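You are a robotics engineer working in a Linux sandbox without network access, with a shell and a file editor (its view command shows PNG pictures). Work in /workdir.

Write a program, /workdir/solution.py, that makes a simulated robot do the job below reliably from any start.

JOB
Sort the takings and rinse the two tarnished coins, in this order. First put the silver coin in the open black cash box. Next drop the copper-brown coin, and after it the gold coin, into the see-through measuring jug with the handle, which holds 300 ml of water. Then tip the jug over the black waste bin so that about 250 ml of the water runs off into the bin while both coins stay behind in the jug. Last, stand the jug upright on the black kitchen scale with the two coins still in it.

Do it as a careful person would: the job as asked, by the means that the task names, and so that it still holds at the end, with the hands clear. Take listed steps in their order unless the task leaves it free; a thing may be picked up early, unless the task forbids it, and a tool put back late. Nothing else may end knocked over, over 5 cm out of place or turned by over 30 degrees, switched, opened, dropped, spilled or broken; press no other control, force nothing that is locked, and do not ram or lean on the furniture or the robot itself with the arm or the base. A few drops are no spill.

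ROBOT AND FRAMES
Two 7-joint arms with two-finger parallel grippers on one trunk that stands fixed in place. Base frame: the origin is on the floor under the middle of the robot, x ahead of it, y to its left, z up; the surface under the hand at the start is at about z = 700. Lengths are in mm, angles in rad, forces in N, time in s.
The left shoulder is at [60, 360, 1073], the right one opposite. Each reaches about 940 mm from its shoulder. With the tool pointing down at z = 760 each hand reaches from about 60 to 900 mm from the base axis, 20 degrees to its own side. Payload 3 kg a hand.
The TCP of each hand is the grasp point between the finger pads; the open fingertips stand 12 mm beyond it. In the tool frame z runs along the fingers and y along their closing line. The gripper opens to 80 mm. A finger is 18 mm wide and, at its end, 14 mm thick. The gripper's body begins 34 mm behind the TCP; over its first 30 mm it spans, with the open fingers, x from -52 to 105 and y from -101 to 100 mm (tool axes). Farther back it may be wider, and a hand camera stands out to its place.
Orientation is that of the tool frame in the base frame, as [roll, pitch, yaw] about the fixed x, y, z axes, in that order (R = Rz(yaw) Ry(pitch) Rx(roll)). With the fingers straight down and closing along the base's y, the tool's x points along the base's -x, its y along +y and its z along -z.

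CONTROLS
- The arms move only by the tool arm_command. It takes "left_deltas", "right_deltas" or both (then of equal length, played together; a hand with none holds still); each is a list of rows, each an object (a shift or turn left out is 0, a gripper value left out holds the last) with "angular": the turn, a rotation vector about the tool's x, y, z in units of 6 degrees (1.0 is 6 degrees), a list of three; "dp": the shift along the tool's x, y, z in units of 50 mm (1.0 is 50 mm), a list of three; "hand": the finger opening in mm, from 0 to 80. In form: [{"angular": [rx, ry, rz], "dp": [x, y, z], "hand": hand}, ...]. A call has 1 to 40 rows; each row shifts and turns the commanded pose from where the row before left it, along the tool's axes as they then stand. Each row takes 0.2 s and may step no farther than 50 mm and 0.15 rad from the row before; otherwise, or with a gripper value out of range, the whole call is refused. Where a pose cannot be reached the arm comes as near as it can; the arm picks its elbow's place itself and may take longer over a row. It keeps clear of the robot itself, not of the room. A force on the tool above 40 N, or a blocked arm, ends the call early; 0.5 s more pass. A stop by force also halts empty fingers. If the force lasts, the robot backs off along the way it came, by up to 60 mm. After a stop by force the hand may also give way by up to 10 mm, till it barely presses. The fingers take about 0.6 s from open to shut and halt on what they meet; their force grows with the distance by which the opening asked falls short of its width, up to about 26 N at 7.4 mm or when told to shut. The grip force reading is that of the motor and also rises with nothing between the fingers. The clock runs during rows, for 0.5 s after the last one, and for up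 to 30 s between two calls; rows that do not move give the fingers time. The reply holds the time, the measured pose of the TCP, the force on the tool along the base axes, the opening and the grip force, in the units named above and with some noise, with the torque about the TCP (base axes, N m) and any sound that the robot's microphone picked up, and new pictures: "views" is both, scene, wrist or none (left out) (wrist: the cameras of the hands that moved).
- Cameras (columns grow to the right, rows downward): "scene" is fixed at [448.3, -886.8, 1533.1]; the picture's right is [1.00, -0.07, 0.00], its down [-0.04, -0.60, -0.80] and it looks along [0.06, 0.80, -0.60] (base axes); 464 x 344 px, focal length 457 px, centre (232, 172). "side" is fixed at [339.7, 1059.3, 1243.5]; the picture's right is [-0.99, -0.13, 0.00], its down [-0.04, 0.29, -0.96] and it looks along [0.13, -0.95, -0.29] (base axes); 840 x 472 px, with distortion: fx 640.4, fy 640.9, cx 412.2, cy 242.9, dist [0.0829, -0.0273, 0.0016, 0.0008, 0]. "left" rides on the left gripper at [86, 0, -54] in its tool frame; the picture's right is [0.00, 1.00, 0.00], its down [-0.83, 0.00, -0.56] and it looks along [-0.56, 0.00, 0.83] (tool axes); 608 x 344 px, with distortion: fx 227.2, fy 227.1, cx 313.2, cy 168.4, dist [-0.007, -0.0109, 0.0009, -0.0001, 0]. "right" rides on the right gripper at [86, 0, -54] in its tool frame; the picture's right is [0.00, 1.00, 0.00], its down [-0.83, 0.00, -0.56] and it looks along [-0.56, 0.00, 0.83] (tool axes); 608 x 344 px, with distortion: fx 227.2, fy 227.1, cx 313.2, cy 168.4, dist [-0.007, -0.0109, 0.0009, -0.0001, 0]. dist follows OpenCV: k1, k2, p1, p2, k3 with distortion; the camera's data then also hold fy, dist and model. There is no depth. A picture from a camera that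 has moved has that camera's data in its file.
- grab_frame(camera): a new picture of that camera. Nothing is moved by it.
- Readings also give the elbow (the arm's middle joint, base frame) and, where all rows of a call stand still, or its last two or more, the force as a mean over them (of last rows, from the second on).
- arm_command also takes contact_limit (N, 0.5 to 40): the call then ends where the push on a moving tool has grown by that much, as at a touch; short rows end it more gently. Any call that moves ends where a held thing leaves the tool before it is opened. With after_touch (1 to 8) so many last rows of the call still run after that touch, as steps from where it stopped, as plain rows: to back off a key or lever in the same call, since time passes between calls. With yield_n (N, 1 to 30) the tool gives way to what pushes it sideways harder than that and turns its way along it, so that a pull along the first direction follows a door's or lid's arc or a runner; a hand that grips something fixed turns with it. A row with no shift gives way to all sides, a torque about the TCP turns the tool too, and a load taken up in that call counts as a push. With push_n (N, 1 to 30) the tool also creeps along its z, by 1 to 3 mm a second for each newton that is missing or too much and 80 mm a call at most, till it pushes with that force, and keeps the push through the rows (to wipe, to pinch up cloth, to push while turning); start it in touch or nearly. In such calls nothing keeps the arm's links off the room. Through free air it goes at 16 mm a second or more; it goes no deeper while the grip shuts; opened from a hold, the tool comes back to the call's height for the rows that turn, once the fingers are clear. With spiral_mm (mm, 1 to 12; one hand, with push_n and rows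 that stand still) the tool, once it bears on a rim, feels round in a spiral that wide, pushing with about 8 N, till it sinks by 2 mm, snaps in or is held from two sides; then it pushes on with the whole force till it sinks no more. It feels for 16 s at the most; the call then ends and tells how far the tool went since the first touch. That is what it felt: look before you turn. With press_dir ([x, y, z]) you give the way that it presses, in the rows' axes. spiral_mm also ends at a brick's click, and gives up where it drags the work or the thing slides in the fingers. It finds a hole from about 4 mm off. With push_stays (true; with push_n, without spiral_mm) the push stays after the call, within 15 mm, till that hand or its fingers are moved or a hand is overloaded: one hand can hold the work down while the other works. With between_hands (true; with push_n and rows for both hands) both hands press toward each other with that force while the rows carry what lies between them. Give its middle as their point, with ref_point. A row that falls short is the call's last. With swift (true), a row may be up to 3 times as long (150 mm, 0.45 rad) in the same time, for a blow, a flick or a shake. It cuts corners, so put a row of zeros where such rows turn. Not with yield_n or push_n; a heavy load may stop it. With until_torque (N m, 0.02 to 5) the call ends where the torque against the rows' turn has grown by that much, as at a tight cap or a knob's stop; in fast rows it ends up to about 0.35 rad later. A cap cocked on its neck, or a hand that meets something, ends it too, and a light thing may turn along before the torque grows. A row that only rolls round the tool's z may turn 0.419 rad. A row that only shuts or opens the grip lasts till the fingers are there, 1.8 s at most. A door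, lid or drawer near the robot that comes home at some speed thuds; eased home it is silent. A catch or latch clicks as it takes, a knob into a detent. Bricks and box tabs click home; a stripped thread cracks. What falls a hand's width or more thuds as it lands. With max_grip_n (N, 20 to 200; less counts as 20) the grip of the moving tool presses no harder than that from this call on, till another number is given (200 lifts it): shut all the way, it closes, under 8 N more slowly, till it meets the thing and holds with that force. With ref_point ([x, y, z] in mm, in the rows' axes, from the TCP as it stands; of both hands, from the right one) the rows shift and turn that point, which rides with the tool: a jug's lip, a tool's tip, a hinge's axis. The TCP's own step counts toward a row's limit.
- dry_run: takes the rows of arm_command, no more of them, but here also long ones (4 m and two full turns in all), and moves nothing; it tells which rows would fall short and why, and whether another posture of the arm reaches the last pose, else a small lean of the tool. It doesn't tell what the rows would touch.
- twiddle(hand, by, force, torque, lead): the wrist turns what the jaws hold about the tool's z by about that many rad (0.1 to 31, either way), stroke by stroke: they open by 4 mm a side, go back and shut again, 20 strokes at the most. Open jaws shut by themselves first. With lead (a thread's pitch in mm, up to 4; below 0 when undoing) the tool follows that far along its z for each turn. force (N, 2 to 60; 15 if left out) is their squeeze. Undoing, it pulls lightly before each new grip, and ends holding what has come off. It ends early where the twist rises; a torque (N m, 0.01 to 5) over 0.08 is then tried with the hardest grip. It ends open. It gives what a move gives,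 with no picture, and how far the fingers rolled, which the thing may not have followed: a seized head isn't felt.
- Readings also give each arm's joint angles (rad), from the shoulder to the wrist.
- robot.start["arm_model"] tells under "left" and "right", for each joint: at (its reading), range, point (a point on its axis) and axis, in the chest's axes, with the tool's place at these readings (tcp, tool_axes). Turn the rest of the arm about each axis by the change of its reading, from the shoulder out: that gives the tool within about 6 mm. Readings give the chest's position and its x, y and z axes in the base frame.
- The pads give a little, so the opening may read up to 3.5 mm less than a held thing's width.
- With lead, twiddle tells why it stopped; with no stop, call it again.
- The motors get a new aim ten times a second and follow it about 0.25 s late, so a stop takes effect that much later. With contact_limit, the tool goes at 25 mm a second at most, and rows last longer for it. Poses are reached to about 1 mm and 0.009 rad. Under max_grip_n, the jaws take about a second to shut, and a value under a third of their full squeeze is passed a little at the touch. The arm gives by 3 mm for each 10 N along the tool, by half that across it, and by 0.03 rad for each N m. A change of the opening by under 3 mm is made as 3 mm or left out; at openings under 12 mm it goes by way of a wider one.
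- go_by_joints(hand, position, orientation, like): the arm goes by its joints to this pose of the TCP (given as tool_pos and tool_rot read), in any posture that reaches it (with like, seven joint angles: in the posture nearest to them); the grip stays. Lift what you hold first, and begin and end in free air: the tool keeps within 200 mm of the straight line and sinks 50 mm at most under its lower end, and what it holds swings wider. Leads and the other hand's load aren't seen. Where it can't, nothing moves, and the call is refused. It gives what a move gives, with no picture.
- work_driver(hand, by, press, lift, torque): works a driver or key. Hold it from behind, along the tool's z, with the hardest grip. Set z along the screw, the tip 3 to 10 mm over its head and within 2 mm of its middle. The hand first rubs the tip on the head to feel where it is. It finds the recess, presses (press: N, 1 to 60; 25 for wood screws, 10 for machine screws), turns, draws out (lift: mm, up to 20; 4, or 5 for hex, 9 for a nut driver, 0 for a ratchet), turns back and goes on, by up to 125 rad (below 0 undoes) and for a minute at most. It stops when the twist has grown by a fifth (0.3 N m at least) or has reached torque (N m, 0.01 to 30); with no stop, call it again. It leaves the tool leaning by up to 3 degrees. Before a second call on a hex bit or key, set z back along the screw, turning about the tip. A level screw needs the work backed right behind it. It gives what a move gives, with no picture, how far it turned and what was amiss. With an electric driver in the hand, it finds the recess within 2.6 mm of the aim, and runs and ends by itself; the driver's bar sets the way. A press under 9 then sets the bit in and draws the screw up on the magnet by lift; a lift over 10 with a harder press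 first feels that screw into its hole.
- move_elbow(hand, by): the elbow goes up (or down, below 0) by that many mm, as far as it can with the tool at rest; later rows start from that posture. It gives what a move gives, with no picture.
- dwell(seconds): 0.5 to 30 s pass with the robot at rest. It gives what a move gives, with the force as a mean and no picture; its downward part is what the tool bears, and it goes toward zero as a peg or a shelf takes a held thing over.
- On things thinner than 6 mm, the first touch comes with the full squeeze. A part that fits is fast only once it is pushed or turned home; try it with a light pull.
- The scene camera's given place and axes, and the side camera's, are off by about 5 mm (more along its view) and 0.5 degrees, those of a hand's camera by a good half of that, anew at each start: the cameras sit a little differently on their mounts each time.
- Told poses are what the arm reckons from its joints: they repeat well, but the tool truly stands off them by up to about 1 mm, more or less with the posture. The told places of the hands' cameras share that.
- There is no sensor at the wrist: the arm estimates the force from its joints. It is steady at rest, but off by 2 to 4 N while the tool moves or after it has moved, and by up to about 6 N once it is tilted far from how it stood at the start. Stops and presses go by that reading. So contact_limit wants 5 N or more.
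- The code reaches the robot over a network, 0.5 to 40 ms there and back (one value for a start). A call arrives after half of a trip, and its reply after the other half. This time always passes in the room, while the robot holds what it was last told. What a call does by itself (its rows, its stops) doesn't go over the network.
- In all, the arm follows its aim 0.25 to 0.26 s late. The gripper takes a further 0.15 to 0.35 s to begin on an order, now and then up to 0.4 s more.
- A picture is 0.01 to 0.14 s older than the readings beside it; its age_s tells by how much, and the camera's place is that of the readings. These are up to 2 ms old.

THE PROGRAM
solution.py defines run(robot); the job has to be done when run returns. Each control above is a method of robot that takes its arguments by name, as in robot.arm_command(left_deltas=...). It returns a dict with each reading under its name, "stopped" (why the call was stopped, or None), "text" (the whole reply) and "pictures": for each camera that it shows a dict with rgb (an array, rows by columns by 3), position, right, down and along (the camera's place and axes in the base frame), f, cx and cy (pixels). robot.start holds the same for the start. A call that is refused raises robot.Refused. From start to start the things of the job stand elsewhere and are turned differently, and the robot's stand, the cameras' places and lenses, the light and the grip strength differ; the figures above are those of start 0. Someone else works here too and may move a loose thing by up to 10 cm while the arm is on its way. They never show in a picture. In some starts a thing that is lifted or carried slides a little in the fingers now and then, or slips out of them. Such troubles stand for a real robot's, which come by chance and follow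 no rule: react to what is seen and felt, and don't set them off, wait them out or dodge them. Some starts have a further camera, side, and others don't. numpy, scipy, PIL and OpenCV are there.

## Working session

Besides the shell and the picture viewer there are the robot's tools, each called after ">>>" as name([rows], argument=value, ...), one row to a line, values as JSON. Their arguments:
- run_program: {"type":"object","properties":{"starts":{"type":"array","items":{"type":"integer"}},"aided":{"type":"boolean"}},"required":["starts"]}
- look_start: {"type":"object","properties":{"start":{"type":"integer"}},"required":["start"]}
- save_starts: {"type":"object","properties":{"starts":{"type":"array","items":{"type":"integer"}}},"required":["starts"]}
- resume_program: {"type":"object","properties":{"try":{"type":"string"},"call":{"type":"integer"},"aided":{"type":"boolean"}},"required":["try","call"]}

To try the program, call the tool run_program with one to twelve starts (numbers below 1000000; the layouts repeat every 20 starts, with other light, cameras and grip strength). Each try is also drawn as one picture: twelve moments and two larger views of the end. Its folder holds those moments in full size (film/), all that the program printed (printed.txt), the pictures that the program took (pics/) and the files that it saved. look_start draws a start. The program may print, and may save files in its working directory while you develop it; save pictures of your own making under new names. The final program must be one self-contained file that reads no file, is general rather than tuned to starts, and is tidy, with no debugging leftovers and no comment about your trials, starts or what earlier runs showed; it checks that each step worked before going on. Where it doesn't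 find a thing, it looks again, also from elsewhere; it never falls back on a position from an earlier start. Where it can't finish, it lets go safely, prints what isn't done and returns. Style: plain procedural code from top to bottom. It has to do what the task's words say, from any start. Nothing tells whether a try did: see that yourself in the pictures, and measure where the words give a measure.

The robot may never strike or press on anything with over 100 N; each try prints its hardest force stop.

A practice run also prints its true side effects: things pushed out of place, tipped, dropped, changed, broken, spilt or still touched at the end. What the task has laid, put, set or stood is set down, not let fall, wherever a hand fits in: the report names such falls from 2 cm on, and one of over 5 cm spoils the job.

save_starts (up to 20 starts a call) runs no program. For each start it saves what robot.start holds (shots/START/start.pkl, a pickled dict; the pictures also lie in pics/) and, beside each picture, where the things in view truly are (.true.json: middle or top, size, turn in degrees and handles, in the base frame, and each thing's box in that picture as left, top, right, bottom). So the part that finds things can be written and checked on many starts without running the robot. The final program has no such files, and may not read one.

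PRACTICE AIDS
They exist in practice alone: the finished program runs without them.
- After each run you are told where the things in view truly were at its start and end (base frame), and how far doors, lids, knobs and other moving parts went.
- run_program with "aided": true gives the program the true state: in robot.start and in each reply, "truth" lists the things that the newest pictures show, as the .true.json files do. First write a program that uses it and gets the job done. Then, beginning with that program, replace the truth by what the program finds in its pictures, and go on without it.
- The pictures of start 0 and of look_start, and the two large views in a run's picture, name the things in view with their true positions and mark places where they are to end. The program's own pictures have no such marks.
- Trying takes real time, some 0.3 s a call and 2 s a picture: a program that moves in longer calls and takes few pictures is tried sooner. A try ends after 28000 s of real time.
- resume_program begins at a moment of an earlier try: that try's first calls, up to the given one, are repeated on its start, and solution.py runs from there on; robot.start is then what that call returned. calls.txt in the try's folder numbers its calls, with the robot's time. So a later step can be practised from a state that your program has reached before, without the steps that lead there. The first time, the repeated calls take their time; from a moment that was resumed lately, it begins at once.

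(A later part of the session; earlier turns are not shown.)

```bash
cd /workdir/dev; cat p3_sight.py
```

```text
# ---------------------------------------------------------------- pictures

def ring(radius, z, x=0.0, y=0.0, count=36):
    return np.array([(x + radius * np.cos(a), y + radius * np.sin(a), z) for a in turns(count)])


def block(low, high):
    return np.array(list(product(*np.linspace(low, high, 5).T)))


def handle_part(*path):
    """A piece of the jug's handle through points (x, z)."""
    return np.vstack([ring(1, 0, count=12) @ about("y", lean).T * [5, 10.5, 5] + [x, 0, z]
                      for x, z in path for lean in (0, np.pi / 2)])


# The things as convex parts, each a cloud of points in the thing's own frame.
SHAPES = {
    "jug": [np.vstack([ring(50, 0), ring(59, 144)]),
            np.vstack([ring(55, 110), ring(61, 143), ring(22, 143, -51.5)]),
            handle_part((60, 133), (82, 133)), handle_part((82, 133), (91, 129), (94.5, 119)),
            handle_part((94.5, 119), (94.5, 37))],
    "bin": [np.vstack([ring(95, 0), ring(117, 262), ring(120, 268)])],
    "box": [np.vstack([block((-120, -79, 0), (120, 79, 6)), block((-123, -82, 8), (123, 82, 53))]),
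            open_lid()[0] + block((-123, -83, -12), (123, 88, 12)) @ open_lid()[1].T],
    "scale": [np.vstack([ring(14, z, x, y - PAN_OFFSET, 12) for x in (-67, 67) for y in (-93, 93) for z in (4, 17)])],
}
# Their outlines: the measure that falls there, and the parts that make the silhouette.
FEATURES = {name: [("darkness", parts)] for name, parts in SHAPES.items()}
FEATURES["jug"] = [("blueness", SHAPES["jug"]), ("lightness", [SHAPES["jug"][1][36:]])]


def pad_parts(width):
    return [block((-9, side * (width / 2 + 0.5), -5), (9, side * (width / 2 + 9), 10)) for side in (-1, 1)]


def finger_parts(width):
    return [np.vstack([block((-10, side * (width / 2 + inner), z), (10, side * (width / 2 + outer), z))
                       for z, inner, outer in levels])
            for side in (-1, 1) for levels in (((12, 0, 14), (-4, 0, 15)), ((-2, 6, 16), (-40, 6, 32)))]


def project(view, X):
    """Pixels and depths of points."""
    seen = (X - view["position"]) @ view["axes"]
    return seen[..., :2] / np.maximum(seen[..., 2:], 1.0) * view["focal"] + view["centre"], seen[..., 2]


def doubt(view, depth):
    """By how many pixels the camera's told place and axes may mislead."""
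    angle, shift = (0.006, 1.0) if view["camera"] in HANDS else (0.01, 6.0)
    return view["focal"][0] * (angle + shift / depth)


def ramp(values, zero, one):
    return np.clip((values - zero) / (one - zero), 0, 1)


def sample(image, pixels):
    if not pixels.size:
        return np.zeros(pixels.shape[:-1], image.dtype)
    return cv2.remap(image, np.float32(pixels), None, cv2.INTER_LINEAR)


def rims(view, parts, frame):
    """For each part, the points that span its silhouette."""
    for part in parts:
        X = frame[0] + part @ frame[1].T
        X = X[project(view, X)[1] > 15]
        if len(X) > 3:
            yield X[cv2.convexHull(np.float32(project(view, X)[0]), returnPoints=False)[:, 0]]


def silhouette(view, parts, frame, margin=0):
    mask = np.zeros(view["rgb"].shape[:2], np.uint8)
    for X in rims(view, parts, frame):
        corners = np.int32(np.round(project(view, X)[0]))
        cv2.fillPoly(mask, [corners], 1)
        if margin:
            cv2.polylines(mask, [corners], True, 1, 2 * margin)
    return mask


def make_view(w, camera, picture):
    """An undistorted picture with its camera, its colour measures, and a mask of what the robot leaves free."""
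    view = {"camera": camera, "position": np.array(picture["position"], float),
            "axes": np.array([picture["right"], picture["down"], picture["along"]], float).T,
            "focal": np.array([picture["f"], picture.get("fy", picture["f"])]),
            "centre": np.array([picture["cx"], picture["cy"]]) - 0.5}
    lens = np.vstack([np.c_[np.diag(view["focal"]), view["centre"]], UP])
    rgba = cv2.cvtColor(np.ascontiguousarray(picture["rgb"]), cv2.COLOR_RGB2RGBA)
    rgba = cv2.undistort(rgba, lens, np.array(picture.get("dist", np.zeros(5)), float))
    view["rgb"] = np.float32(rgba[..., :3])
    view["free"] = cv2.erode(np.uint8(rgba[..., 3] == 255), np.ones((5, 5)), borderValue=0)

    red, green, blue = np.log(cv2.GaussianBlur(view["rgb"], None, 0.7) + 12).transpose(2, 0, 1)
    view["blueness"], view["lightness"], view["darkness"] = blue - red, 1.5 * blue, 0.6 * blue - 1.6 * red
    view["wood"] = np.float32((red - blue > 0.75) & (red - green > 0.3) & (green - blue > 0.2))
    dimness = np.median(np.append(red[view["wood"] > 0], 5.0)) - red
    view["black"] = np.float32(ramp(blue - red, -0.85, -0.55) * ramp(dimness, -0.3, 0.7))
    view["clear"] = np.float32(ramp(blue - red, -0.6, -0.05) * ramp(dimness, 0.95, 0.6) * ramp(dimness, -0.7, -0.1))

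    if camera in HANDS:
        view["position"] += hand_camera_error(w, view)
        view["free"] &= 1 - silhouette(view, finger_parts(opening(w, camera)), tool_pose(w, camera), 6)
    else:
        shift, turn = w["scene_error"]
        view["position"], view["axes"] = view["position"] + shift, turn @ view["axes"]
    for hand in set(HANDS) - {camera}:
        middles, radii = arm_balls(w["arm"][hand], joints(w, hand)[None], hand_balls(60))
        for pixel, depth, radius in zip(*project(view, middles[0]), np.maximum(radii, 20)):
            if depth > radius:
                cv2.circle(view["free"], np.int32(pixel), int(view["focal"][0] * radius / depth), 0, -1)
    return view


def hand_camera_error(w, view):
    """How far a hand's camera is off its told place, by where it has seen the empty finger pads so far."""
    hand = view["camera"]
    tcp, axes = tool_pose(w, hand)
    if not w["held"] and not w["coin"] and opening(w, hand) > 20:
        pads = [("darkness", pad_parts(opening(w, hand)))]
        (origin, _), share, _ = fit_shape([view], pads, (tcp, axes), [4, 4, 4, 0, 0, 0], (6, 4, 3, 2, 1, 0, 0))
        if share > 0.55:
            w["pad_errors"][hand].append((tcp - origin) @ axes)
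    return axes @ np.median(w["pad_errors"][hand] or [np.zeros(3)], 0)


def outline(view, parts, frame, spacing):
    """Evenly spaced points of a shape's silhouette, with their pixels and outward normals."""
    points, normals = [np.zeros((0, 3))], [np.zeros((0, 2))]
    for X in rims(view, parts, frame):
        X = np.vstack([X, X[0]])
        pixels, depths = project(view, X)
        sides = np.diff(pixels, axis=0)
        lengths = np.linalg.norm(sides, axis=1) + 1e-9
        knots = np.r_[0, np.cumsum(lengths)]
        at = np.arange(spacing / 2, knots[-1], spacing)
        weighted = np.stack([np.interp(at, knots, c / depths) for c in (*X.T, 1)], 1)
        points.append(weighted[:, :3] / weighted[:, 3:])
        normals.append((sides[:, ::-1] * [1, -1] / lengths[:, None])[np.searchsorted(knots, at) - 1])
    points, normals = np.vstack(points), np.vstack(normals)
    pixels = project(view, points)[0]
    keep = sample(view["free"] & (1 - silhouette(view, parts, frame)), (pixels + 2 * normals)[None])[0] > 0
    return points[keep], pixels[keep], normals[keep]


def find_edges(view, measure, parts, frame, leeway):
    """Near the silhouette, the edges where the measure falls outward: their strengths, offsets, doubts (px)
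    and points, and how each offset changes with a shift of its point."""
    points, pixels, normals = outline(view, parts, frame, 4.0)
    depths = project(view, points)[1]
    doubts = doubt(view, depths)
    steps = np.outer(2 * doubts + view["focal"][0] * leeway / depths, np.linspace(-1, 1, 41))
    gaps = np.maximum(steps[:, 21:22], 1.2)
    inner, outer = (sample(view[measure], pixels[:, None] + (steps + side * gaps)[..., None] * normals[:, None])
                    for side in (-1, 1))
    fall = np.maximum(inner - outer, 0)
    peaks = fall * (fall >= ndimage.maximum_filter1d(fall, 5))
    strengths = peaks ** 2 / (peaks ** 2 + 0.15 ** 2) * np.exp(-2 * np.linspace(-1, 1, 41) ** 2)
    strengths *= sample(view["free"], pixels[:, None] + (steps + gaps)[..., None] * normals[:, None])
    best = np.arange(len(points)), strengths.argmax(1)
    slopes = np.c_[normals * view["focal"], -np.sum(normals * (pixels - view["centre"]), 1)] / depths[:, None]
    return strengths[best], steps[best], doubts, points, slopes @ view["axes"].T


def fit_shape(views, features, frame, spreads, leeways, pivot=(0, 0, 0)):
    """Shift and turn a shape, by about `spreads` along and round its own axes, onto the edges in the views.

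    Gives its frame, the share of its outline that lies on an edge, and that outline's length (px).
    """
    total, share, length = np.zeros(6), 0.0, 0
    for leeway in leeways:
        found = [find_edges(view, measure, parts, frame, leeway) for view in views for measure, parts in features]
        strengths, offsets, doubts, points, slopes = map(np.concatenate, zip(*found))
        middle = frame[0] + frame[1] @ pivot
        J = np.c_[slopes @ frame[1], np.cross(points - middle, slopes) @ frame[1]] * spreads
        weighted = J.T * strengths / (10 * doubts ** 2)
        step = np.linalg.solve(weighted @ J + np.eye(6), weighted @ offsets - total)
        total += step
        axes = frame[1] @ Rotation.from_rotvec((step * spreads)[3:]).as_matrix()
        frame = middle + frame[1] @ (step * spreads)[:3] - axes @ pivot, axes
        share, length = strengths.sum() / (len(points) + 10), 4 * len(points)
    return frame, share, length


def level_grid(middle, half, step, z):
    xs, ys = (c + np.arange(-round(half / step), round(half / step) + 1) * step for c in middle[:2])
    return np.stack([*np.meshgrid(xs, ys, indexing="ij"), np.full((len(xs), len(ys)), z)], -1)


def find_discs(view, middle, half, z):
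    """Round marks of a coin's size on a level: their places, widths, roundness, colours and ground colours."""
    blur = np.linalg.norm(view["position"] - at_height(middle, z)) / view["focal"][0]
    step = np.clip(0.7 * blur, 0.5, 1.5)
    grid = level_grid(middle, half, step, z)
    pixels = project(view, grid)[0]
    image = cv2.GaussianBlur(np.log(sample(view["rgb"], pixels) + 12), None, 1.0)
    along_x, along_y = np.gradient(image, axis=(0, 1))
    slope = along_x + 1j * along_y
    grain = np.sum(slope ** 2, 2) / (np.sum(np.abs(slope) ** 2, 2) + 0.03 ** 2)
    radial = level_grid((0, 0), 22, step, 0) @ [1, 1j, 0]
    widths, roundness = np.arange(18.0, 30.0), []
    for width in widths:
        band = np.exp(-((np.abs(radial) - width / 2) / step) ** 2)
        kernel = band * np.exp(2j * np.angle(radial)) / band.sum()
        roundness.append(sum(cv2.filter2D(np.float32(part(grain)), -1, part(kernel)) for part in (np.real, np.imag)))
    roundness = np.array(roundness)
    best = roundness.max(0) * sample(view["free"], pixels)
    discs = []
    for i, j in np.argwhere((best > 0.55) & (best == ndimage.maximum_filter(best, int(16 / step)))):
        around = sample(image, np.array([ring(radius / step, 0, j, i)[:, :2] for radius in (3, 5, 7, 18, 21)]))
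        depth = np.linalg.norm(view["position"] - grid[i, j])
        weights = np.maximum(roundness[:, i, j] - 0.8 * best[i, j], 0)
        discs.append({"place": at_height(grid[i, j], 0),
                      "width": weights @ widths / weights.sum(), "roundness": best[i, j],
                      "colour": np.median(around[:3], (0, 1)), "warmth": np.percentile(around[3:] @ [1, 0, -1], 65),
                      "blur": depth / view["focal"][0], "doubt": doubt(view, depth) * depth / view["focal"][0]})
    return discs


# ---------------------------------------------------------------- finding things

# For each thing: its colour and the heights at which it is sought.
LOOKS = {"bin": ("black", (15, 130, 250)), "jug": ("clear", (10, 70, 130)),
         "scale": ("black", (9,)), "box": ("black", (8, 45, 120, 190))}


def uncovered(w, view, name):
    """The view without what the jug in the hand and the known things in front hide of a thing."""
    def distance(other):
        return np.linalg.norm(thing_frame(w, other)[0] + UP * SHAPES[other][0][:, 2].mean() - view["position"])

    free = view["free"].copy()
    for other in SHAPES.keys() & w["things"].keys() - {name}:
        if other == "jug" and w["held"]:
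            free &= 1 - silhouette(view, SHAPES["jug"], jug_frame(w), 6)
        elif name not in w["things"] or distance(other) < distance(name):
            free &= 1 - silhouette(view, SHAPES[other], thing_frame(w, other), 3)
    return dict(view, free=free)


def likely_places(views, name, middle, half):
    """Where the views agree best on a body of the thing's colour and cross sections."""
    colour, levels = LOOKS[name]
    step, margin = (4, 34) if name == "jug" else (8, 28)
    yaws, scores = turns(1 if name == "bin" else 24), 0
    for z in levels:
        grid = level_grid(middle, half + step * margin, step, BENCH + z)
        total, count = 0.2 * np.log(0.3), 0.2
        for view in views:
            pixels = project(view, grid)[0]
            seen = sample(view["free"], pixels)
            total, count = total + seen * np.log(sample(view[colour], pixels) + 0.05), count + seen
        filled = np.float32(np.exp(total / count))
        outside = solid_distance(name, level_grid((0, 0), step * margin, step, z) @ about("z", yaws[:, None])[:, None])
        bands = -outside * np.exp(-(outside / (4 * step)) ** 2)
        scores += np.array([cv2.filter2D(filled, -1, np.maximum(band, 0) / band[band > 0].sum()
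                                         - np.minimum(band, 0) / band[band < 0].sum()) for band in bands])
    grid, scores = grid[margin:-margin, margin:-margin], scores[:, margin:-margin, margin:-margin]
    window = 24 if name == "jug" else 7, 11, 11
    peaks = scores == ndimage.maximum_filter(scores, window, mode=("wrap", "nearest", "nearest"))
    ranked = np.argwhere(peaks)[np.argsort(-scores[peaks])]
    return [at_height(grid[i, j], yaws[k]) for k, i, j in ranked[:8 if name == "box" else 3]]


def fit_place(w, views, name, place):
    """The place near this one that suits the views best: (evidence for it, share of its outline found, place)."""
    frame = place_frame(place, ground(w, place) if name == "jug" else BENCH)
    spreads = [30, 30, 0, 0, 0, 0 if name == "bin" else 0.3]
    (origin, axes), share, length = fit_shape(views, FEATURES[name], frame, spreads, (30, 20, 12, 5, 0, 0))
    return (share - 0.3) * length, share, at_height(origin, bearing(axes[:, 0]))


def moved_by(old, new):
    return np.linalg.norm(new[:2] - old[:2]) + 40 * abs(wrap(new[2] - old[2]))


def display_light(views, place):
    """How bright the views show the spot where a scale at this place has its display."""
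    origin, axes = place_frame(place, BENCH + SCALE_HEIGHT)
    spot = origin + block((-25, -110, 0), (25, -96, 0))[None] @ axes.T
    lights = [sample(view["rgb"][..., 1], project(view, spot)[0])[sample(view["free"], project(view, spot)[0]) > 0]
              for view in views]
    return np.median(np.concatenate([*lights, [0]]))


def turned_jug(w, views, place):
    """This place with the yaw at which the views show the jug's spout and handle best."""
    def support(yaw):
        frame = place_frame(at_height(place, yaw), ground(w, place))
        return sum(find_edges(view, "blueness", SHAPES["jug"], frame, 5)[0].sum() for view in views)

    return at_height(place, max(turns(30), key=support))


def find_thing(w, views, name, middle, half):
    """The place of the jug, box, bin or scale within `half` of a point; None if it is not seen there."""
    views = [uncovered(w, view, name) for view in views]
    guesses, known = likely_places(views, name, middle, half), w["things"].get(name)
    if known is not None:
        guesses += [known, at_height(guesses[0], known[2])]
    fits = [fit_place(w, views, name, place) for place in guesses]
    if name == "jug":
        fits.append(fit_place(w, views, name, turned_jug(w, views, max(fits, key=lambda fit: fit[0])[2])))
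    if known is not None:
        fits = [(evidence * (0.8 + 0.2 * np.cos(place[2] - known[2])) / (1 + moved_by(known, place) / 800),
                 share, place) for evidence, share, place in fits]
    _, share, place = max(fits, key=lambda fit: fit[0])
    if share < 0.45:
        return None
    if name == "scale":
        ways = place, place + [0, 0, np.pi] - 2 * PAN_OFFSET * heading(place[2] + np.pi / 2)
        if known is not None:
            return max(ways, key=lambda way: np.cos(way[2] - known[2]))
        return max(ways, key=lambda way: display_light(views, way))
    return place


def map_bench(w, views):
    """Note the outline of the bench's wooden top, as far as it has been seen, and the places that are not bare wood."""
    grid = level_grid(SEARCH_MIDDLE, SEARCH_HALF + 200, 8, BENCH)
    views = [uncovered(w, view, "bench") for view in views]
    wood, seen = (sum(sample(view["free"] * view[key], project(view, grid)[0]) for view in views)
                  for key in ("wood", "free"))
    top = grid[ndimage.binary_opening(wood > 0.7 * seen + 0.5, iterations=2), :2]
    w["bench"] = cv2.convexHull(np.float32(np.vstack([w["bench"], top])))[:, 0]
    covered = grid[ndimage.binary_opening(wood < 0.4 * seen - 0.5, iterations=2)]
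    w["clutter"] = KDTree(covered[[inside_bench(w, point) > 40 for point in covered]])


def inside_bench(w, point):
    return cv2.pointPolygonTest(w["bench"], (float(point[0]), float(point[1])), True)


def coin_likeness(disc, name):
    """How well a round mark suits a coin by its size and colour; glare pales the colour or wipes it out."""
    tints = np.outer(np.linspace(0.55, 1.1, 6), COIN_TINT[name])
    tint = np.exp(-np.sum((np.diff(disc["colour"]) - tints) ** 2, 1).min() / 0.035)
    size = np.exp(-((disc["width"] - COIN_WIDTH[name] - 0.7 * disc["blur"]) / 3.5) ** 2)
    return ramp(disc["roundness"], 0.55, 0.85) * size * (0.5 if disc["colour"][0] > 5.5 else tint)


def find_coins(w, views, middle, half, boxed=False):
    """The places of the coins still to be moved that lie within `half` of a point: on the bench, or in the cash box."""
    names, views = w["coins"], [uncovered(w, view, "box" if boxed else "bench") for view in views]
    found = [find_discs(view, middle, half, BENCH + BOX_FLOOR * boxed + 2) for view in views]
    places, votes = [], []
    for place in (disc["place"] for disc in sorted(sum(found, []), key=lambda disc: disc["doubt"])):
        counted = any(moved_by(place, other) < 20 for other in places)
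        if counted or inside_bench(w, place) < -12 or lies_in_box(w, place) != boxed:
            continue
        vote = np.zeros(len(names))
        for view, discs in zip(views, found):
            near = [disc for disc in discs if moved_by(place, disc["place"]) < 5 + 1.5 * disc["doubt"]]
            pixel, depth = project(view, at_height(place, BENCH)[None, None])
            weight = np.clip(2.5 * view["focal"][0] / max(depth[0, 0], 1), 0.5, 2.0)
            if near:
                on_wood = max(0.4 if half < SEARCH_HALF else 0.15, ramp(near[0]["warmth"], 0.45, 0.75))
                vote += weight * (1 if boxed else on_wood) * np.array([coin_likeness(near[0], name) for name in names])
            else:
                vote -= 0.25 * weight * sample(view["free"], pixel)[0, 0]
        places.append(place)
        votes.append(vote / [1 + (moved_by(w["things"].get(name, place), place) / 350) ** 2 for name in names])
    votes = np.reshape(votes, (len(places), len(names)))
    return {names[n]: places[p] for p, n in zip(*linear_sum_assignment(-np.maximum(votes, 0))) if votes[p, n] > 0.45}


def find_silver_in_box(w, views):
    coins = find_coins(w, views, w["things"]["box"], 150, boxed=True)
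    return {name: place for name, place in coins.items() if name == "silver"}


def find_marks(view, z):
    """Small lone marks on the wood, each as its points on a level."""
    grid = level_grid(SEARCH_MIDDLE, SEARCH_HALF, 1.5, z)
    pixels = project(view, grid)[0]
    image = sample(np.uint8(view["rgb"]), pixels)
    around = cv2.medianBlur(image, 41) + 12.0
    plain = np.linalg.norm(np.log((image + 12.0) / around), axis=2) < 0.38
    plain &= (around[..., 0] > 2.1 * around[..., 2]) & (sample(view["free"], pixels) > 0)
    labels = ndimage.label(~ndimage.binary_opening(plain))[0]
    marks = [grid[area][labels[area] == i + 1] for i, area in enumerate(ndimage.find_objects(labels))]
    return [mark for mark in marks if 15 < len(mark) < 400]


def find_standing_coin(w, views, name):
    """The place of a coin that stands on its edge, with the yaw of its face; None if the views show none."""
    radius, yaws = COIN_WIDTH[name] / 2, turns(36)[:18]
    edgeways = np.array([heading(yaw + np.pi / 2)[:2] for yaw in yaws])
    middles, fits = [np.zeros(3)], [0 * yaws]
    for view in views:
        for mark in find_marks(uncovered(w, view, "bench"), BENCH + radius):
            ray = mark.mean(0) - view["position"]
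            upright, blur = ray[:2] / ray[2], np.linalg.norm(ray) / view["focal"][0]
            expected = (edgeways[:, None] * edgeways[..., None] + np.outer(upright, upright)) / 4
            spread = (np.cov(mark[:, :2].T) - blur ** 2 * np.eye(2)) / radius ** 2
            middles.append(mark.mean(0))
            fits.append(np.exp(-np.sum((spread - expected) ** 2, (1, 2)) / 0.15 ** 2))
    middles = np.array(middles)
    near = np.linalg.norm(middles[:, None] - middles, axis=2) < 8
    free = (things_distance(w, middles - radius * UP, (name,)) > 0) & [inside_bench(w, p) > 0 for p in middles]
    likely = free / (1 + (np.linalg.norm((middles - w["things"][name])[:, :2], axis=1) / 350) ** 2)
    votes = near @ fits * likely[:, None]
    i, j = np.unravel_index(votes.argmax(), votes.shape)
    return at_height(np.median(middles[near[i]], 0), yaws[j]) if votes[i, j] > 1.5 else None


def true_up_scene_camera(w, view):
    """Correct the scene camera's place and axes by the black things, as the hands' cameras found them."""
    frames = {name: thing_frame(w, name) for name in ("bin", "box", "scale")}
    parts = [origin - view["position"] + part @ axes.T
             for name, (origin, axes) in frames.items() for part in SHAPES[name]]
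    (origin, axes), share, _ = fit_shape([view], [("darkness", parts)], (view["position"], np.eye(3)),
                                         [8, 8, 8, 0.01, 0.01, 0.01], (15, 8, 4, 0, 0))
    if share > 0.4:
        shift, turn = w["scene_error"]
        w["scene_error"] = shift + axes.T @ (view["position"] - origin), axes.T @ turn


def coin_in_jug(w, view, name):
    """Whether the view through the jug's mouth shows the coin's colour under the water."""
    place = w["things"]["jug"]
    grid = level_grid(place, 44, 1.0, BENCH + 6)
    pixels = project(view, grid)[0]
    mouth = view["free"] & silhouette(view, [ring(57, JUG_HEIGHT)], place_frame(place))
    floor = (np.linalg.norm(grid[..., :2] - place[:2], axis=-1) < 44) & (sample(mouth, pixels) > 0)
    if floor.sum() < 1500:
        return False
    tints = np.diff(np.log(cv2.GaussianBlur(sample(view["rgb"], pixels), None, 1.5) + 12))
    redder, yellower = (np.median(tints[floor], 0) - tints).transpose(2, 0, 1)
    marks = floor & (redder + yellower > 0.2) & ((yellower > redder) == (name == "gold"))
    return 7 < ndimage.distance_transform_edt(marks).max() < 17


# ---------------------------------------------------------------- looking

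# Where the hands look over the bench from: (x, y toward the hand's own side, z, yaw toward that side, lean).
SURVEY_ROUNDS = (((420, 170, 1200, 0.1, -0.25), (650, 200, 1180, -0.05, -0.22)),
                 ((470, 330, 1150, -0.5, 0.0), (540, 40, 1110, -0.6, -0.1)),
                 ((380, 0, 1110, 0.5, 0.1), (620, 380, 1150, -1.0, -0.1)))


def take_views(w, cameras):
    return [make_view(w, camera, call(w, "grab_frame", camera=camera)["pictures"][camera]) for camera in cameras]


def find_all(w, views):
    """Find the things and the coins still to be moved; the names of those not found."""
    known, w["things"] = w["things"], {}
    for name in LOOKS:
        place = find_thing(w, views, name, SEARCH_MIDDLE, SEARCH_HALF)
        if place is not None:
            w["things"][name] = place
    missing = [name for name in LOOKS if name not in w["things"]]
    w["things"] = known | w["things"]
    map_bench(w, views)
    coins = find_coins(w, views, SEARCH_MIDDLE, SEARCH_HALF)
    if "silver" in w["coins"] and "silver" in known and "silver" not in coins:
        coins |= find_silver_in_box(w, views)
    w["things"].update(coins)
    return missing + [name for name in w["coins"] if name not in coins]


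def survey(w):
    """Look over the whole bench, from more places as long as something is missing; the missing names and the views."""
    for hand in HANDS:
        set_opening(w, hand, 80)
    views = take_views(w, ("scene", *HANDS))
    for poses in SURVEY_ROUNDS:
        for hand, side in zip(HANDS, (1, -1)):
            park(w, other_hand(hand))
            for x, y, z, yaw, lean in poses:
                travel(w, hand, (np.array([x, side * y, z], float), tool_down(side * yaw, lean)))
                views += take_views(w, [hand])
        missing = find_all(w, views)
        if not missing:
            true_up_scene_camera(w, views[0])
            break
    return missing, views


def is_hidden(w, views, name):
    """Whether the fingers and the known things leave too little of a thing in sight to find it."""
    frame = thing_frame(w, name)
    if name in SHAPES:
        return sum(len(outline(uncovered(w, view, name), SHAPES[name], frame, 4.0)[0]) for view in views) < 60
    rim = frame[0] + ring(COIN_WIDTH[name] / 2, 0)[None]
    return all(sample(uncovered(w, view, "bench")["free"], project(view, rim)[0]).mean() < 0.8 for view in views)


def check_place(w, name, cameras=("scene", *HANDS), close_up=False):
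    """Look again for a thing near where it was; how far its place had to be changed (inf: gone from a close-up)."""
    old, views = w["things"][name], take_views(w, cameras)
    if name in COIN_WIDTH:
        place = find_coins(w, views, old, 125, lies_in_box(w, old)).get(name)
    else:
        place = find_thing(w, views, name, old, 110)
    if place is None:
        if is_hidden(w, views, name):
            return 0.0
        if close_up:
            return np.inf
        raise Failed(f"the {name} is not where it was")
    if name in ("bin", "box") and moved_by(old, place) < 15:
        return 0.0
    w["things"][name] = place
    return moved_by(old, place)


def check_grip(w):
    """See how the jug sits in the fingers; False if it has left them."""
    hand, (point, turn) = w["held"]
    if opening(w, hand) < JUG_GRIP_WIDTH - 6:
        call(w, "dwell", seconds=1)
    if opening(w, hand) < 2:
        base, axes = jug_frame(w)
        w["held"], w["things"]["jug"] = None, at_height(base, bearing(axes[:, 0]))
        move(w, hand, [raised(tool_pose(w, hand), 60)], step=15)
        return False
    point = at_height((JUG_GRIP[0] + (opening(w, hand) - JUG_GRIP_WIDTH) / 2) * heading(bearing(point)), point[2])
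    by_wall, views, fits = opening(w, hand) < 30, take_views(w, [hand]), []
    w["held"] = hand, (point, turn)
    base, axes = jug_frame(w)
    spreads = [2, 2, 8, 0.03, 0.03, 0.2] if by_wall else [2, 0, 5, 0, 0.03, 0]
    for twist, sunk in product((0, 0.45, -0.45), (0, 12, 24, 36)) if by_wall else ((0, 0), (0, 10)):
        guess = base - sunk * axes[:, 2], axes @ about("z", twist)
        pivot = UP * point[2] if by_wall else point
        fits.append(fit_shape(views, FEATURES["jug"], guess, spreads, (12, 8, 5, 3, 1, 0), pivot))
    (base, axes), share, _ = max(fits, key=lambda fit: fit[1])
    if share > 0.25:
        tcp, R = tool_pose(w, hand)
        w["held"] = hand, ((tcp - base) @ axes, axes.T @ R)
    return True


def coin_arrived(w, hand, name, released):
    """Look where a coin went from the fingers: True if into its vessel as meant, False if it has to be taken again."""
    spot, vessel = at_height(tool_pose(w, hand)[0], BENCH), VESSEL[name]
    w["things"][name], yaws = at_height(spot, 0), [None, None]
    for look in range(TRIES + 1):
        if look or not released:
            set_opening(w, hand, COIN_OPENING)
            target, slant = (thing_frame(w, vessel)[0], -0.1) if look % 2 else (spot, 0.35)
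            yaws[look % 2] = go_and_look(w, hand, target, slant, yaws[look % 2])
        views = take_views(w, [hand])
        boxed = find_silver_in_box(w, views) if vessel == "box" else {}
        place = (boxed or find_coins(w, views, spot, 250)).get(name)
        if place is not None:
            w["things"][name] = place
            return released and name in boxed
        if vessel == "jug" and coin_in_jug(w, views[0], name):
            return True
    if released:
        return True
    raise Failed(f"the {name} coin slipped out of the fingers and is not to be seen")
```

```bash
cd /workdir/dev; cat p4_plan.py
```

```text
# ---------------------------------------------------------------- planning

# How far above the place of release a coin is brought before it is lowered.
HOVER = {"box": 56.0, "jug": 110.0}
# The merit lost by standing the jug down for another grip, and by each rad of lean at a coin.
REGRIP_COST, LEAN_COST = 0.55, 1.6


def toward_shoulder(w, hand, place):
    return heading(bearing(w["arm"][hand]["shoulder"] - place))


def merits(w, hand, paths, balls, ignore, wanted_gap=25.0):
    return merit(*rate_paths(w, hand, paths, balls, ignore)[1:], wanted_gap)


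def best_of(options, values):
    return values.max(), options[np.argmax(values)]


def pinch_pose(point, yaw, lean):
    """The fingertips on the ground at both sides of a coin, which lies by their lowest edge if they lean."""
    slant = abs(lean)
    ahead = 12 * np.sin(slant) - 9 * np.cos(slant) + np.interp(slant, [0, 0.1, 0.17, 0.35], [9, 4.5, 2, 0.3])
    depth = 12 * np.cos(slant) + 9 * np.sin(slant)
    return point + depth * UP - np.sign(lean) * ahead * heading(yaw), tool_down(yaw, lean)


def press_pose(point, yaw, lean, roll):
    """The shut fingers with their lowest corner on top of a coin."""
    R = tool_down(yaw, lean) @ about("x", roll)
    corner = np.append(np.clip(-R[2, :2] / 0.1, -1, 1) * (8, 12), 12)
    return point + 2 * UP - R @ corner, R


def release_pose(w, vessel, spot, yaw, lean):
    """The tool with a coin just over the cash box's floor, the hand clear of its rim, or in the mouth of the jug."""
    place = w["things"][vessel]
    pose = pinch_pose(at_height(place, BENCH) + about("z", place[2]) @ [*spot, 0], yaw, lean)
    return raised(pose, 12 if vessel == "box" else JUG_HEIGHT - 24)


def plan_release(w, hand, name):
    """Where and how to let go of a coin, in the cash box not where it has lain before: (merit, (spot, yaw, lean))."""
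    vessel = VESSEL[name]
    along = w["things"][vessel][2]
    if vessel == "box":
        spots = [(x, y) for x in (0, -35, 35, -70, 70) for y in (0, -16, -32)]
        options = [(spot, along + yaw, 0) for spot in spots for yaw in turns(12)]
        costs = [np.hypot(spot[0], spot[1] + 20) / 400 + 0.1 * abs(np.cos(yaw - along)) for spot, yaw, _ in options]
    else:
        aside = 10 if name == "gold" else -10
        options = [(aside * heading(yaw - along)[:2], yaw, lean) for yaw in turns(24) for lean in (0, 0.2, -0.2)]
        costs = [abs(lean) for _, _, lean in options]
    poses = [release_pose(w, vessel, *option) for option in options]
    paths = [[raised(pose, HOVER[vessel]), raised(pose, 30), pose] for pose in poses]
    costs += np.array([moved_by(w["things"][name], at_height(p, 0)) / 1500 for p, _ in poses])
    if vessel == "box":
        costs += [sum(ramp(moved_by(place, at_height(p, 0)), 90, 50) for place in w["lain"]) for p, _ in poses]
    ignore = ("tray",) if vessel == "box" else ("jug",)
    return best_of(options, merits(w, hand, paths, hand_balls(34), ignore) - costs + min(costs))


def coin_merits(w, name, paths, width):
    """For each hand, the merit of each path at a coin; below -9 where it cannot be followed."""
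    ratings = [rate_paths(w, hand, paths, hand_balls(width), (name,))[1:] for hand in HANDS]
    return np.array([merit(ease, gap, 18.0) - 9 * ((gap < 0) | (ease < -0.1)) for ease, gap in ratings])


def plan_pinch(w, name, misses):
    """How to take a coin with the most room, in a hand that reaches its vessel: (merit, hand, (yaw, lean)).

    Each miss, a (hand, yaw), lowers the merit of all ways, and most of those like it.
    """
    options = list(product(turns(48), (0, 0.1, -0.1, 0.17, -0.17, 0.26, -0.26, 0.38, -0.38)))
    poses = [pinch_pose(thing_frame(w, name)[0], *option) for option in options]
    paths = [[backed_off(pose, back) for back in (130, 80, 35, 0)] for pose in poses]
    values = coin_merits(w, name, paths, COIN_OPENING) - [LEAN_COST * abs(lean) for _, lean in options]
    for hand, missed_yaw in misses:
        values -= 0.2
        values[HANDS.index(hand)] -= [0.05 * (1 + np.cos(yaw - missed_yaw)) for yaw, _ in options]
    side = np.argmax(values.max(1) + [0.5 * plan_release(w, hand, name)[0] for hand in HANDS])
    value, slant = best_of(options, values[side])
    return value, HANDS[side], slant


def plan_slide(w, name, least):
    """How to slide a coin to where its pinch has more than the least merit: (hand, (yaw, lean, roll), goal) or None."""
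    start = thing_frame(w, name)[0]
    goals = level_grid(start, 100, 20, start[2]).reshape(-1, 3)
    room = things_distance(w, np.linspace(start, goals, 15) + UP, (name,))
    goals = [goal for goal, gap in zip(goals, room.min(0))
             if gap > min(12, room[0, 0] - 1) and inside_bench(w, goal) > 25 and moved_by(start, goal) > 10]
    if not goals:
        return None
    slants = list(product(w["things"]["box"][2] + turns(12), (0, 0.17, -0.17)))
    paths = [[pinch_pose(goal, *slant)] for goal in goals for slant in slants]
    values = coin_merits(w, name, paths, COIN_OPENING).reshape(2, len(goals), -1)
    values -= [LEAN_COST * abs(lean) for _, lean in slants]
    releases = np.array([0.5 * plan_release(w, hand, name)[0] for hand in HANDS])
    values = (values.max(2).T + releases - releases.max()).max(1)
    values = np.where(values > least, values, -9) - [moved_by(start, goal) / 400 for goal in goals]

    slants = product(w["things"]["box"][2] + turns(12), (0, 0.25, -0.25, 0.5, -0.5, -0.75), (0, 0.28, -0.28))
    options = list(product(np.argsort(-values)[:6], slants))
    poses = [press_pose(start, *slant) for _, slant in options]
    stages = (0, 130), (0, 40), *((share, 0) for share in np.linspace(0, 1, 6)), (0.75, 33), (0.5, 65)
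    paths = [[backed_off((p + share * (goals[i] - start), R), back) for share, back in stages]
             for (p, R), (i, _) in zip(poses, options)]
    totals = coin_merits(w, name, paths, 0) + [values[i] - 0.4 * np.hypot(*slant[1:]) for i, slant in options]
    side = np.argmax(totals.max(1))
    total, (i, slant) = best_of(options, totals[side])
    return (HANDS[side], slant, goals[i]) if total > -9 else None


def plan_topple(w, name):
    """How to brush a coin that stands on its edge over, toward free bench: (merit, hand, path)."""
    place = w["things"][name]
    point, face = at_height(place, BENCH + COIN_WIDTH[name] / 2), heading(place[2])
    options = list(product((face, -face), place[2] + turns(12), (0, 0.25, -0.25, 0.5, -0.5)))
    paths = [[backed_off(press_pose(point + ahead * way, yaw, lean, 0), back)
              for ahead, back in ((-28, 130), (-28, 40), (-28, 0), (6, 0), (-10, 40), (-28, 130))]
             for way, yaw, lean in options]
    rooms = [min(things_distance(w, point + 15 * way, (name,)), inside_bench(w, point + 15 * way), 60)
             for way, _, _ in options]
    values = coin_merits(w, name, paths, 0) + np.array(rooms) / 60 - [0.4 * abs(lean) for _, _, lean in options]
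    side = np.argmax(values.max(1))
    value, path = best_of(paths, values[side])
    return value, HANDS[side], path


def holding(grip, base, turn):
    """The tool's pose that puts the jug's base and axes there; a grip is the tool's pose in the jug's frame."""
    return base + turn @ grip[0], turn @ grip[1]


def pour_frame(w, hand, way, tilt):
    """The jug's base and axes at a tilt: its foot above the bin's rim, its lip over the bin once water can run."""
    yaw, short = way
    turn = about("z", yaw) @ about("y", -tilt)
    short *= 1 + 3.0 * max(0.0, 1 - tilt / np.radians(50))
    height = BENCH + BIN_HEIGHT + 29 + max(0.0, -(turn @ ([-50, 0, 0] - JUG_LIP))[2])
    lip = at_height(w["things"]["bin"], height) + short * toward_shoulder(w, hand, w["things"]["bin"])
    return lip + 10 * heading(yaw) - turn @ JUG_LIP, turn


def plan_pour(w, hand, grip):
    """How to tip the jug over the bin: (merit, (the handle's yaw, the stream's way short of the middle))."""
    options = [(yaw, short) for yaw in turns(24) for short in (0, 20, 40, 55, 68, 80)]
    tilts = np.radians([0, 25, 50, 60, 70, 80])
    paths = [[holding(grip, *pour_frame(w, hand, way, tilt)) for tilt in tilts] for way in options]
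    costs = [(short / 100) ** 2 for _, short in options]
    return best_of(options, merits(w, hand, paths, hand_balls(50, grip), ("jug",), 20.0) - costs)


def standing_merits(w, hand, grip, stands):
    """The merit of taking or leaving the jug at each (base, yaw)."""
    poses = [holding(grip, base, about("z", yaw)) for base, yaw in stands]
    paths = [[raised(pose, 70), pose, backed_off(pose, 70)] for pose in poses]
    return merits(w, hand, paths, hand_balls(JUG_OPENING), ("jug",))


def plan_weighing(w, hand, grip):
    """How to stand the jug on the scale: (merit, (base, yaw))."""
    pan = at_height(w["things"]["scale"], BENCH + SCALE_HEIGHT)
    stands = [(pan + short * toward_shoulder(w, hand, pan), yaw) for yaw in turns(36) for short in (0, 8, 16)]
    costs = [(np.linalg.norm(base - pan) / 30) ** 2 for base, _ in stands]
    return best_of(stands, standing_merits(w, hand, grip, stands) - costs)


def plan_grips(w, to_pour):
    """Each way to hold the jug, one finger inside the rim and one outside the handle, with its merit for the rest."""
    plans = []
    for hand in HANDS:
        for lean in (0, 0.09, 0.17, 0.24):
            for side in (1, -1):
                grip = JUG_GRIP, about("y", lean) @ tool_down(side * np.pi / 2)
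                value = plan_weighing(w, hand, grip)[0]
                if to_pour:
                    value = max(value, -REGRIP_COST) + plan_pour(w, hand, grip)[0]
                plans.append((value - 1.5 * lean, hand, grip))
    return sorted(plans, key=lambda plan: -plan[0])


def plan_shift(w, name):
    """A free place for the jug a little way off, where it is no longer in the way of this coin."""
    places = w["things"]["jug"] + np.vstack([ring(60, 0), ring(100, 0)])
    room = np.min([things_distance(w, places * [1, 1, 0] + UP * (BENCH + z), ("jug", name)) for z in (1, 140)], 0)
    from_coin = np.linalg.norm((places - w["things"][name])[:, :2], axis=1)
    values = np.minimum(room, 90) + np.minimum(from_coin, 150) / 2
    values += [min(inside_bench(w, place), 90) - moved_by(w["things"]["jug"], place) / 5 for place in places]
    return places[np.argmax(values)]


def plan_restand(w, held, wanted):
    """How to stand the jug back on the bench so that another grip can take it: (merit, (base, yaw))."""
    stands = [(thing_frame(w, "jug")[0], w["things"]["jug"][2] + yaw) for yaw in turns(36)]
    costs = [0.05 * abs(wrap(yaw - w["things"]["jug"][2])) for _, yaw in stands]
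    return best_of(stands, standing_merits(w, *held, stands) + standing_merits(w, *wanted, stands) - costs)
```

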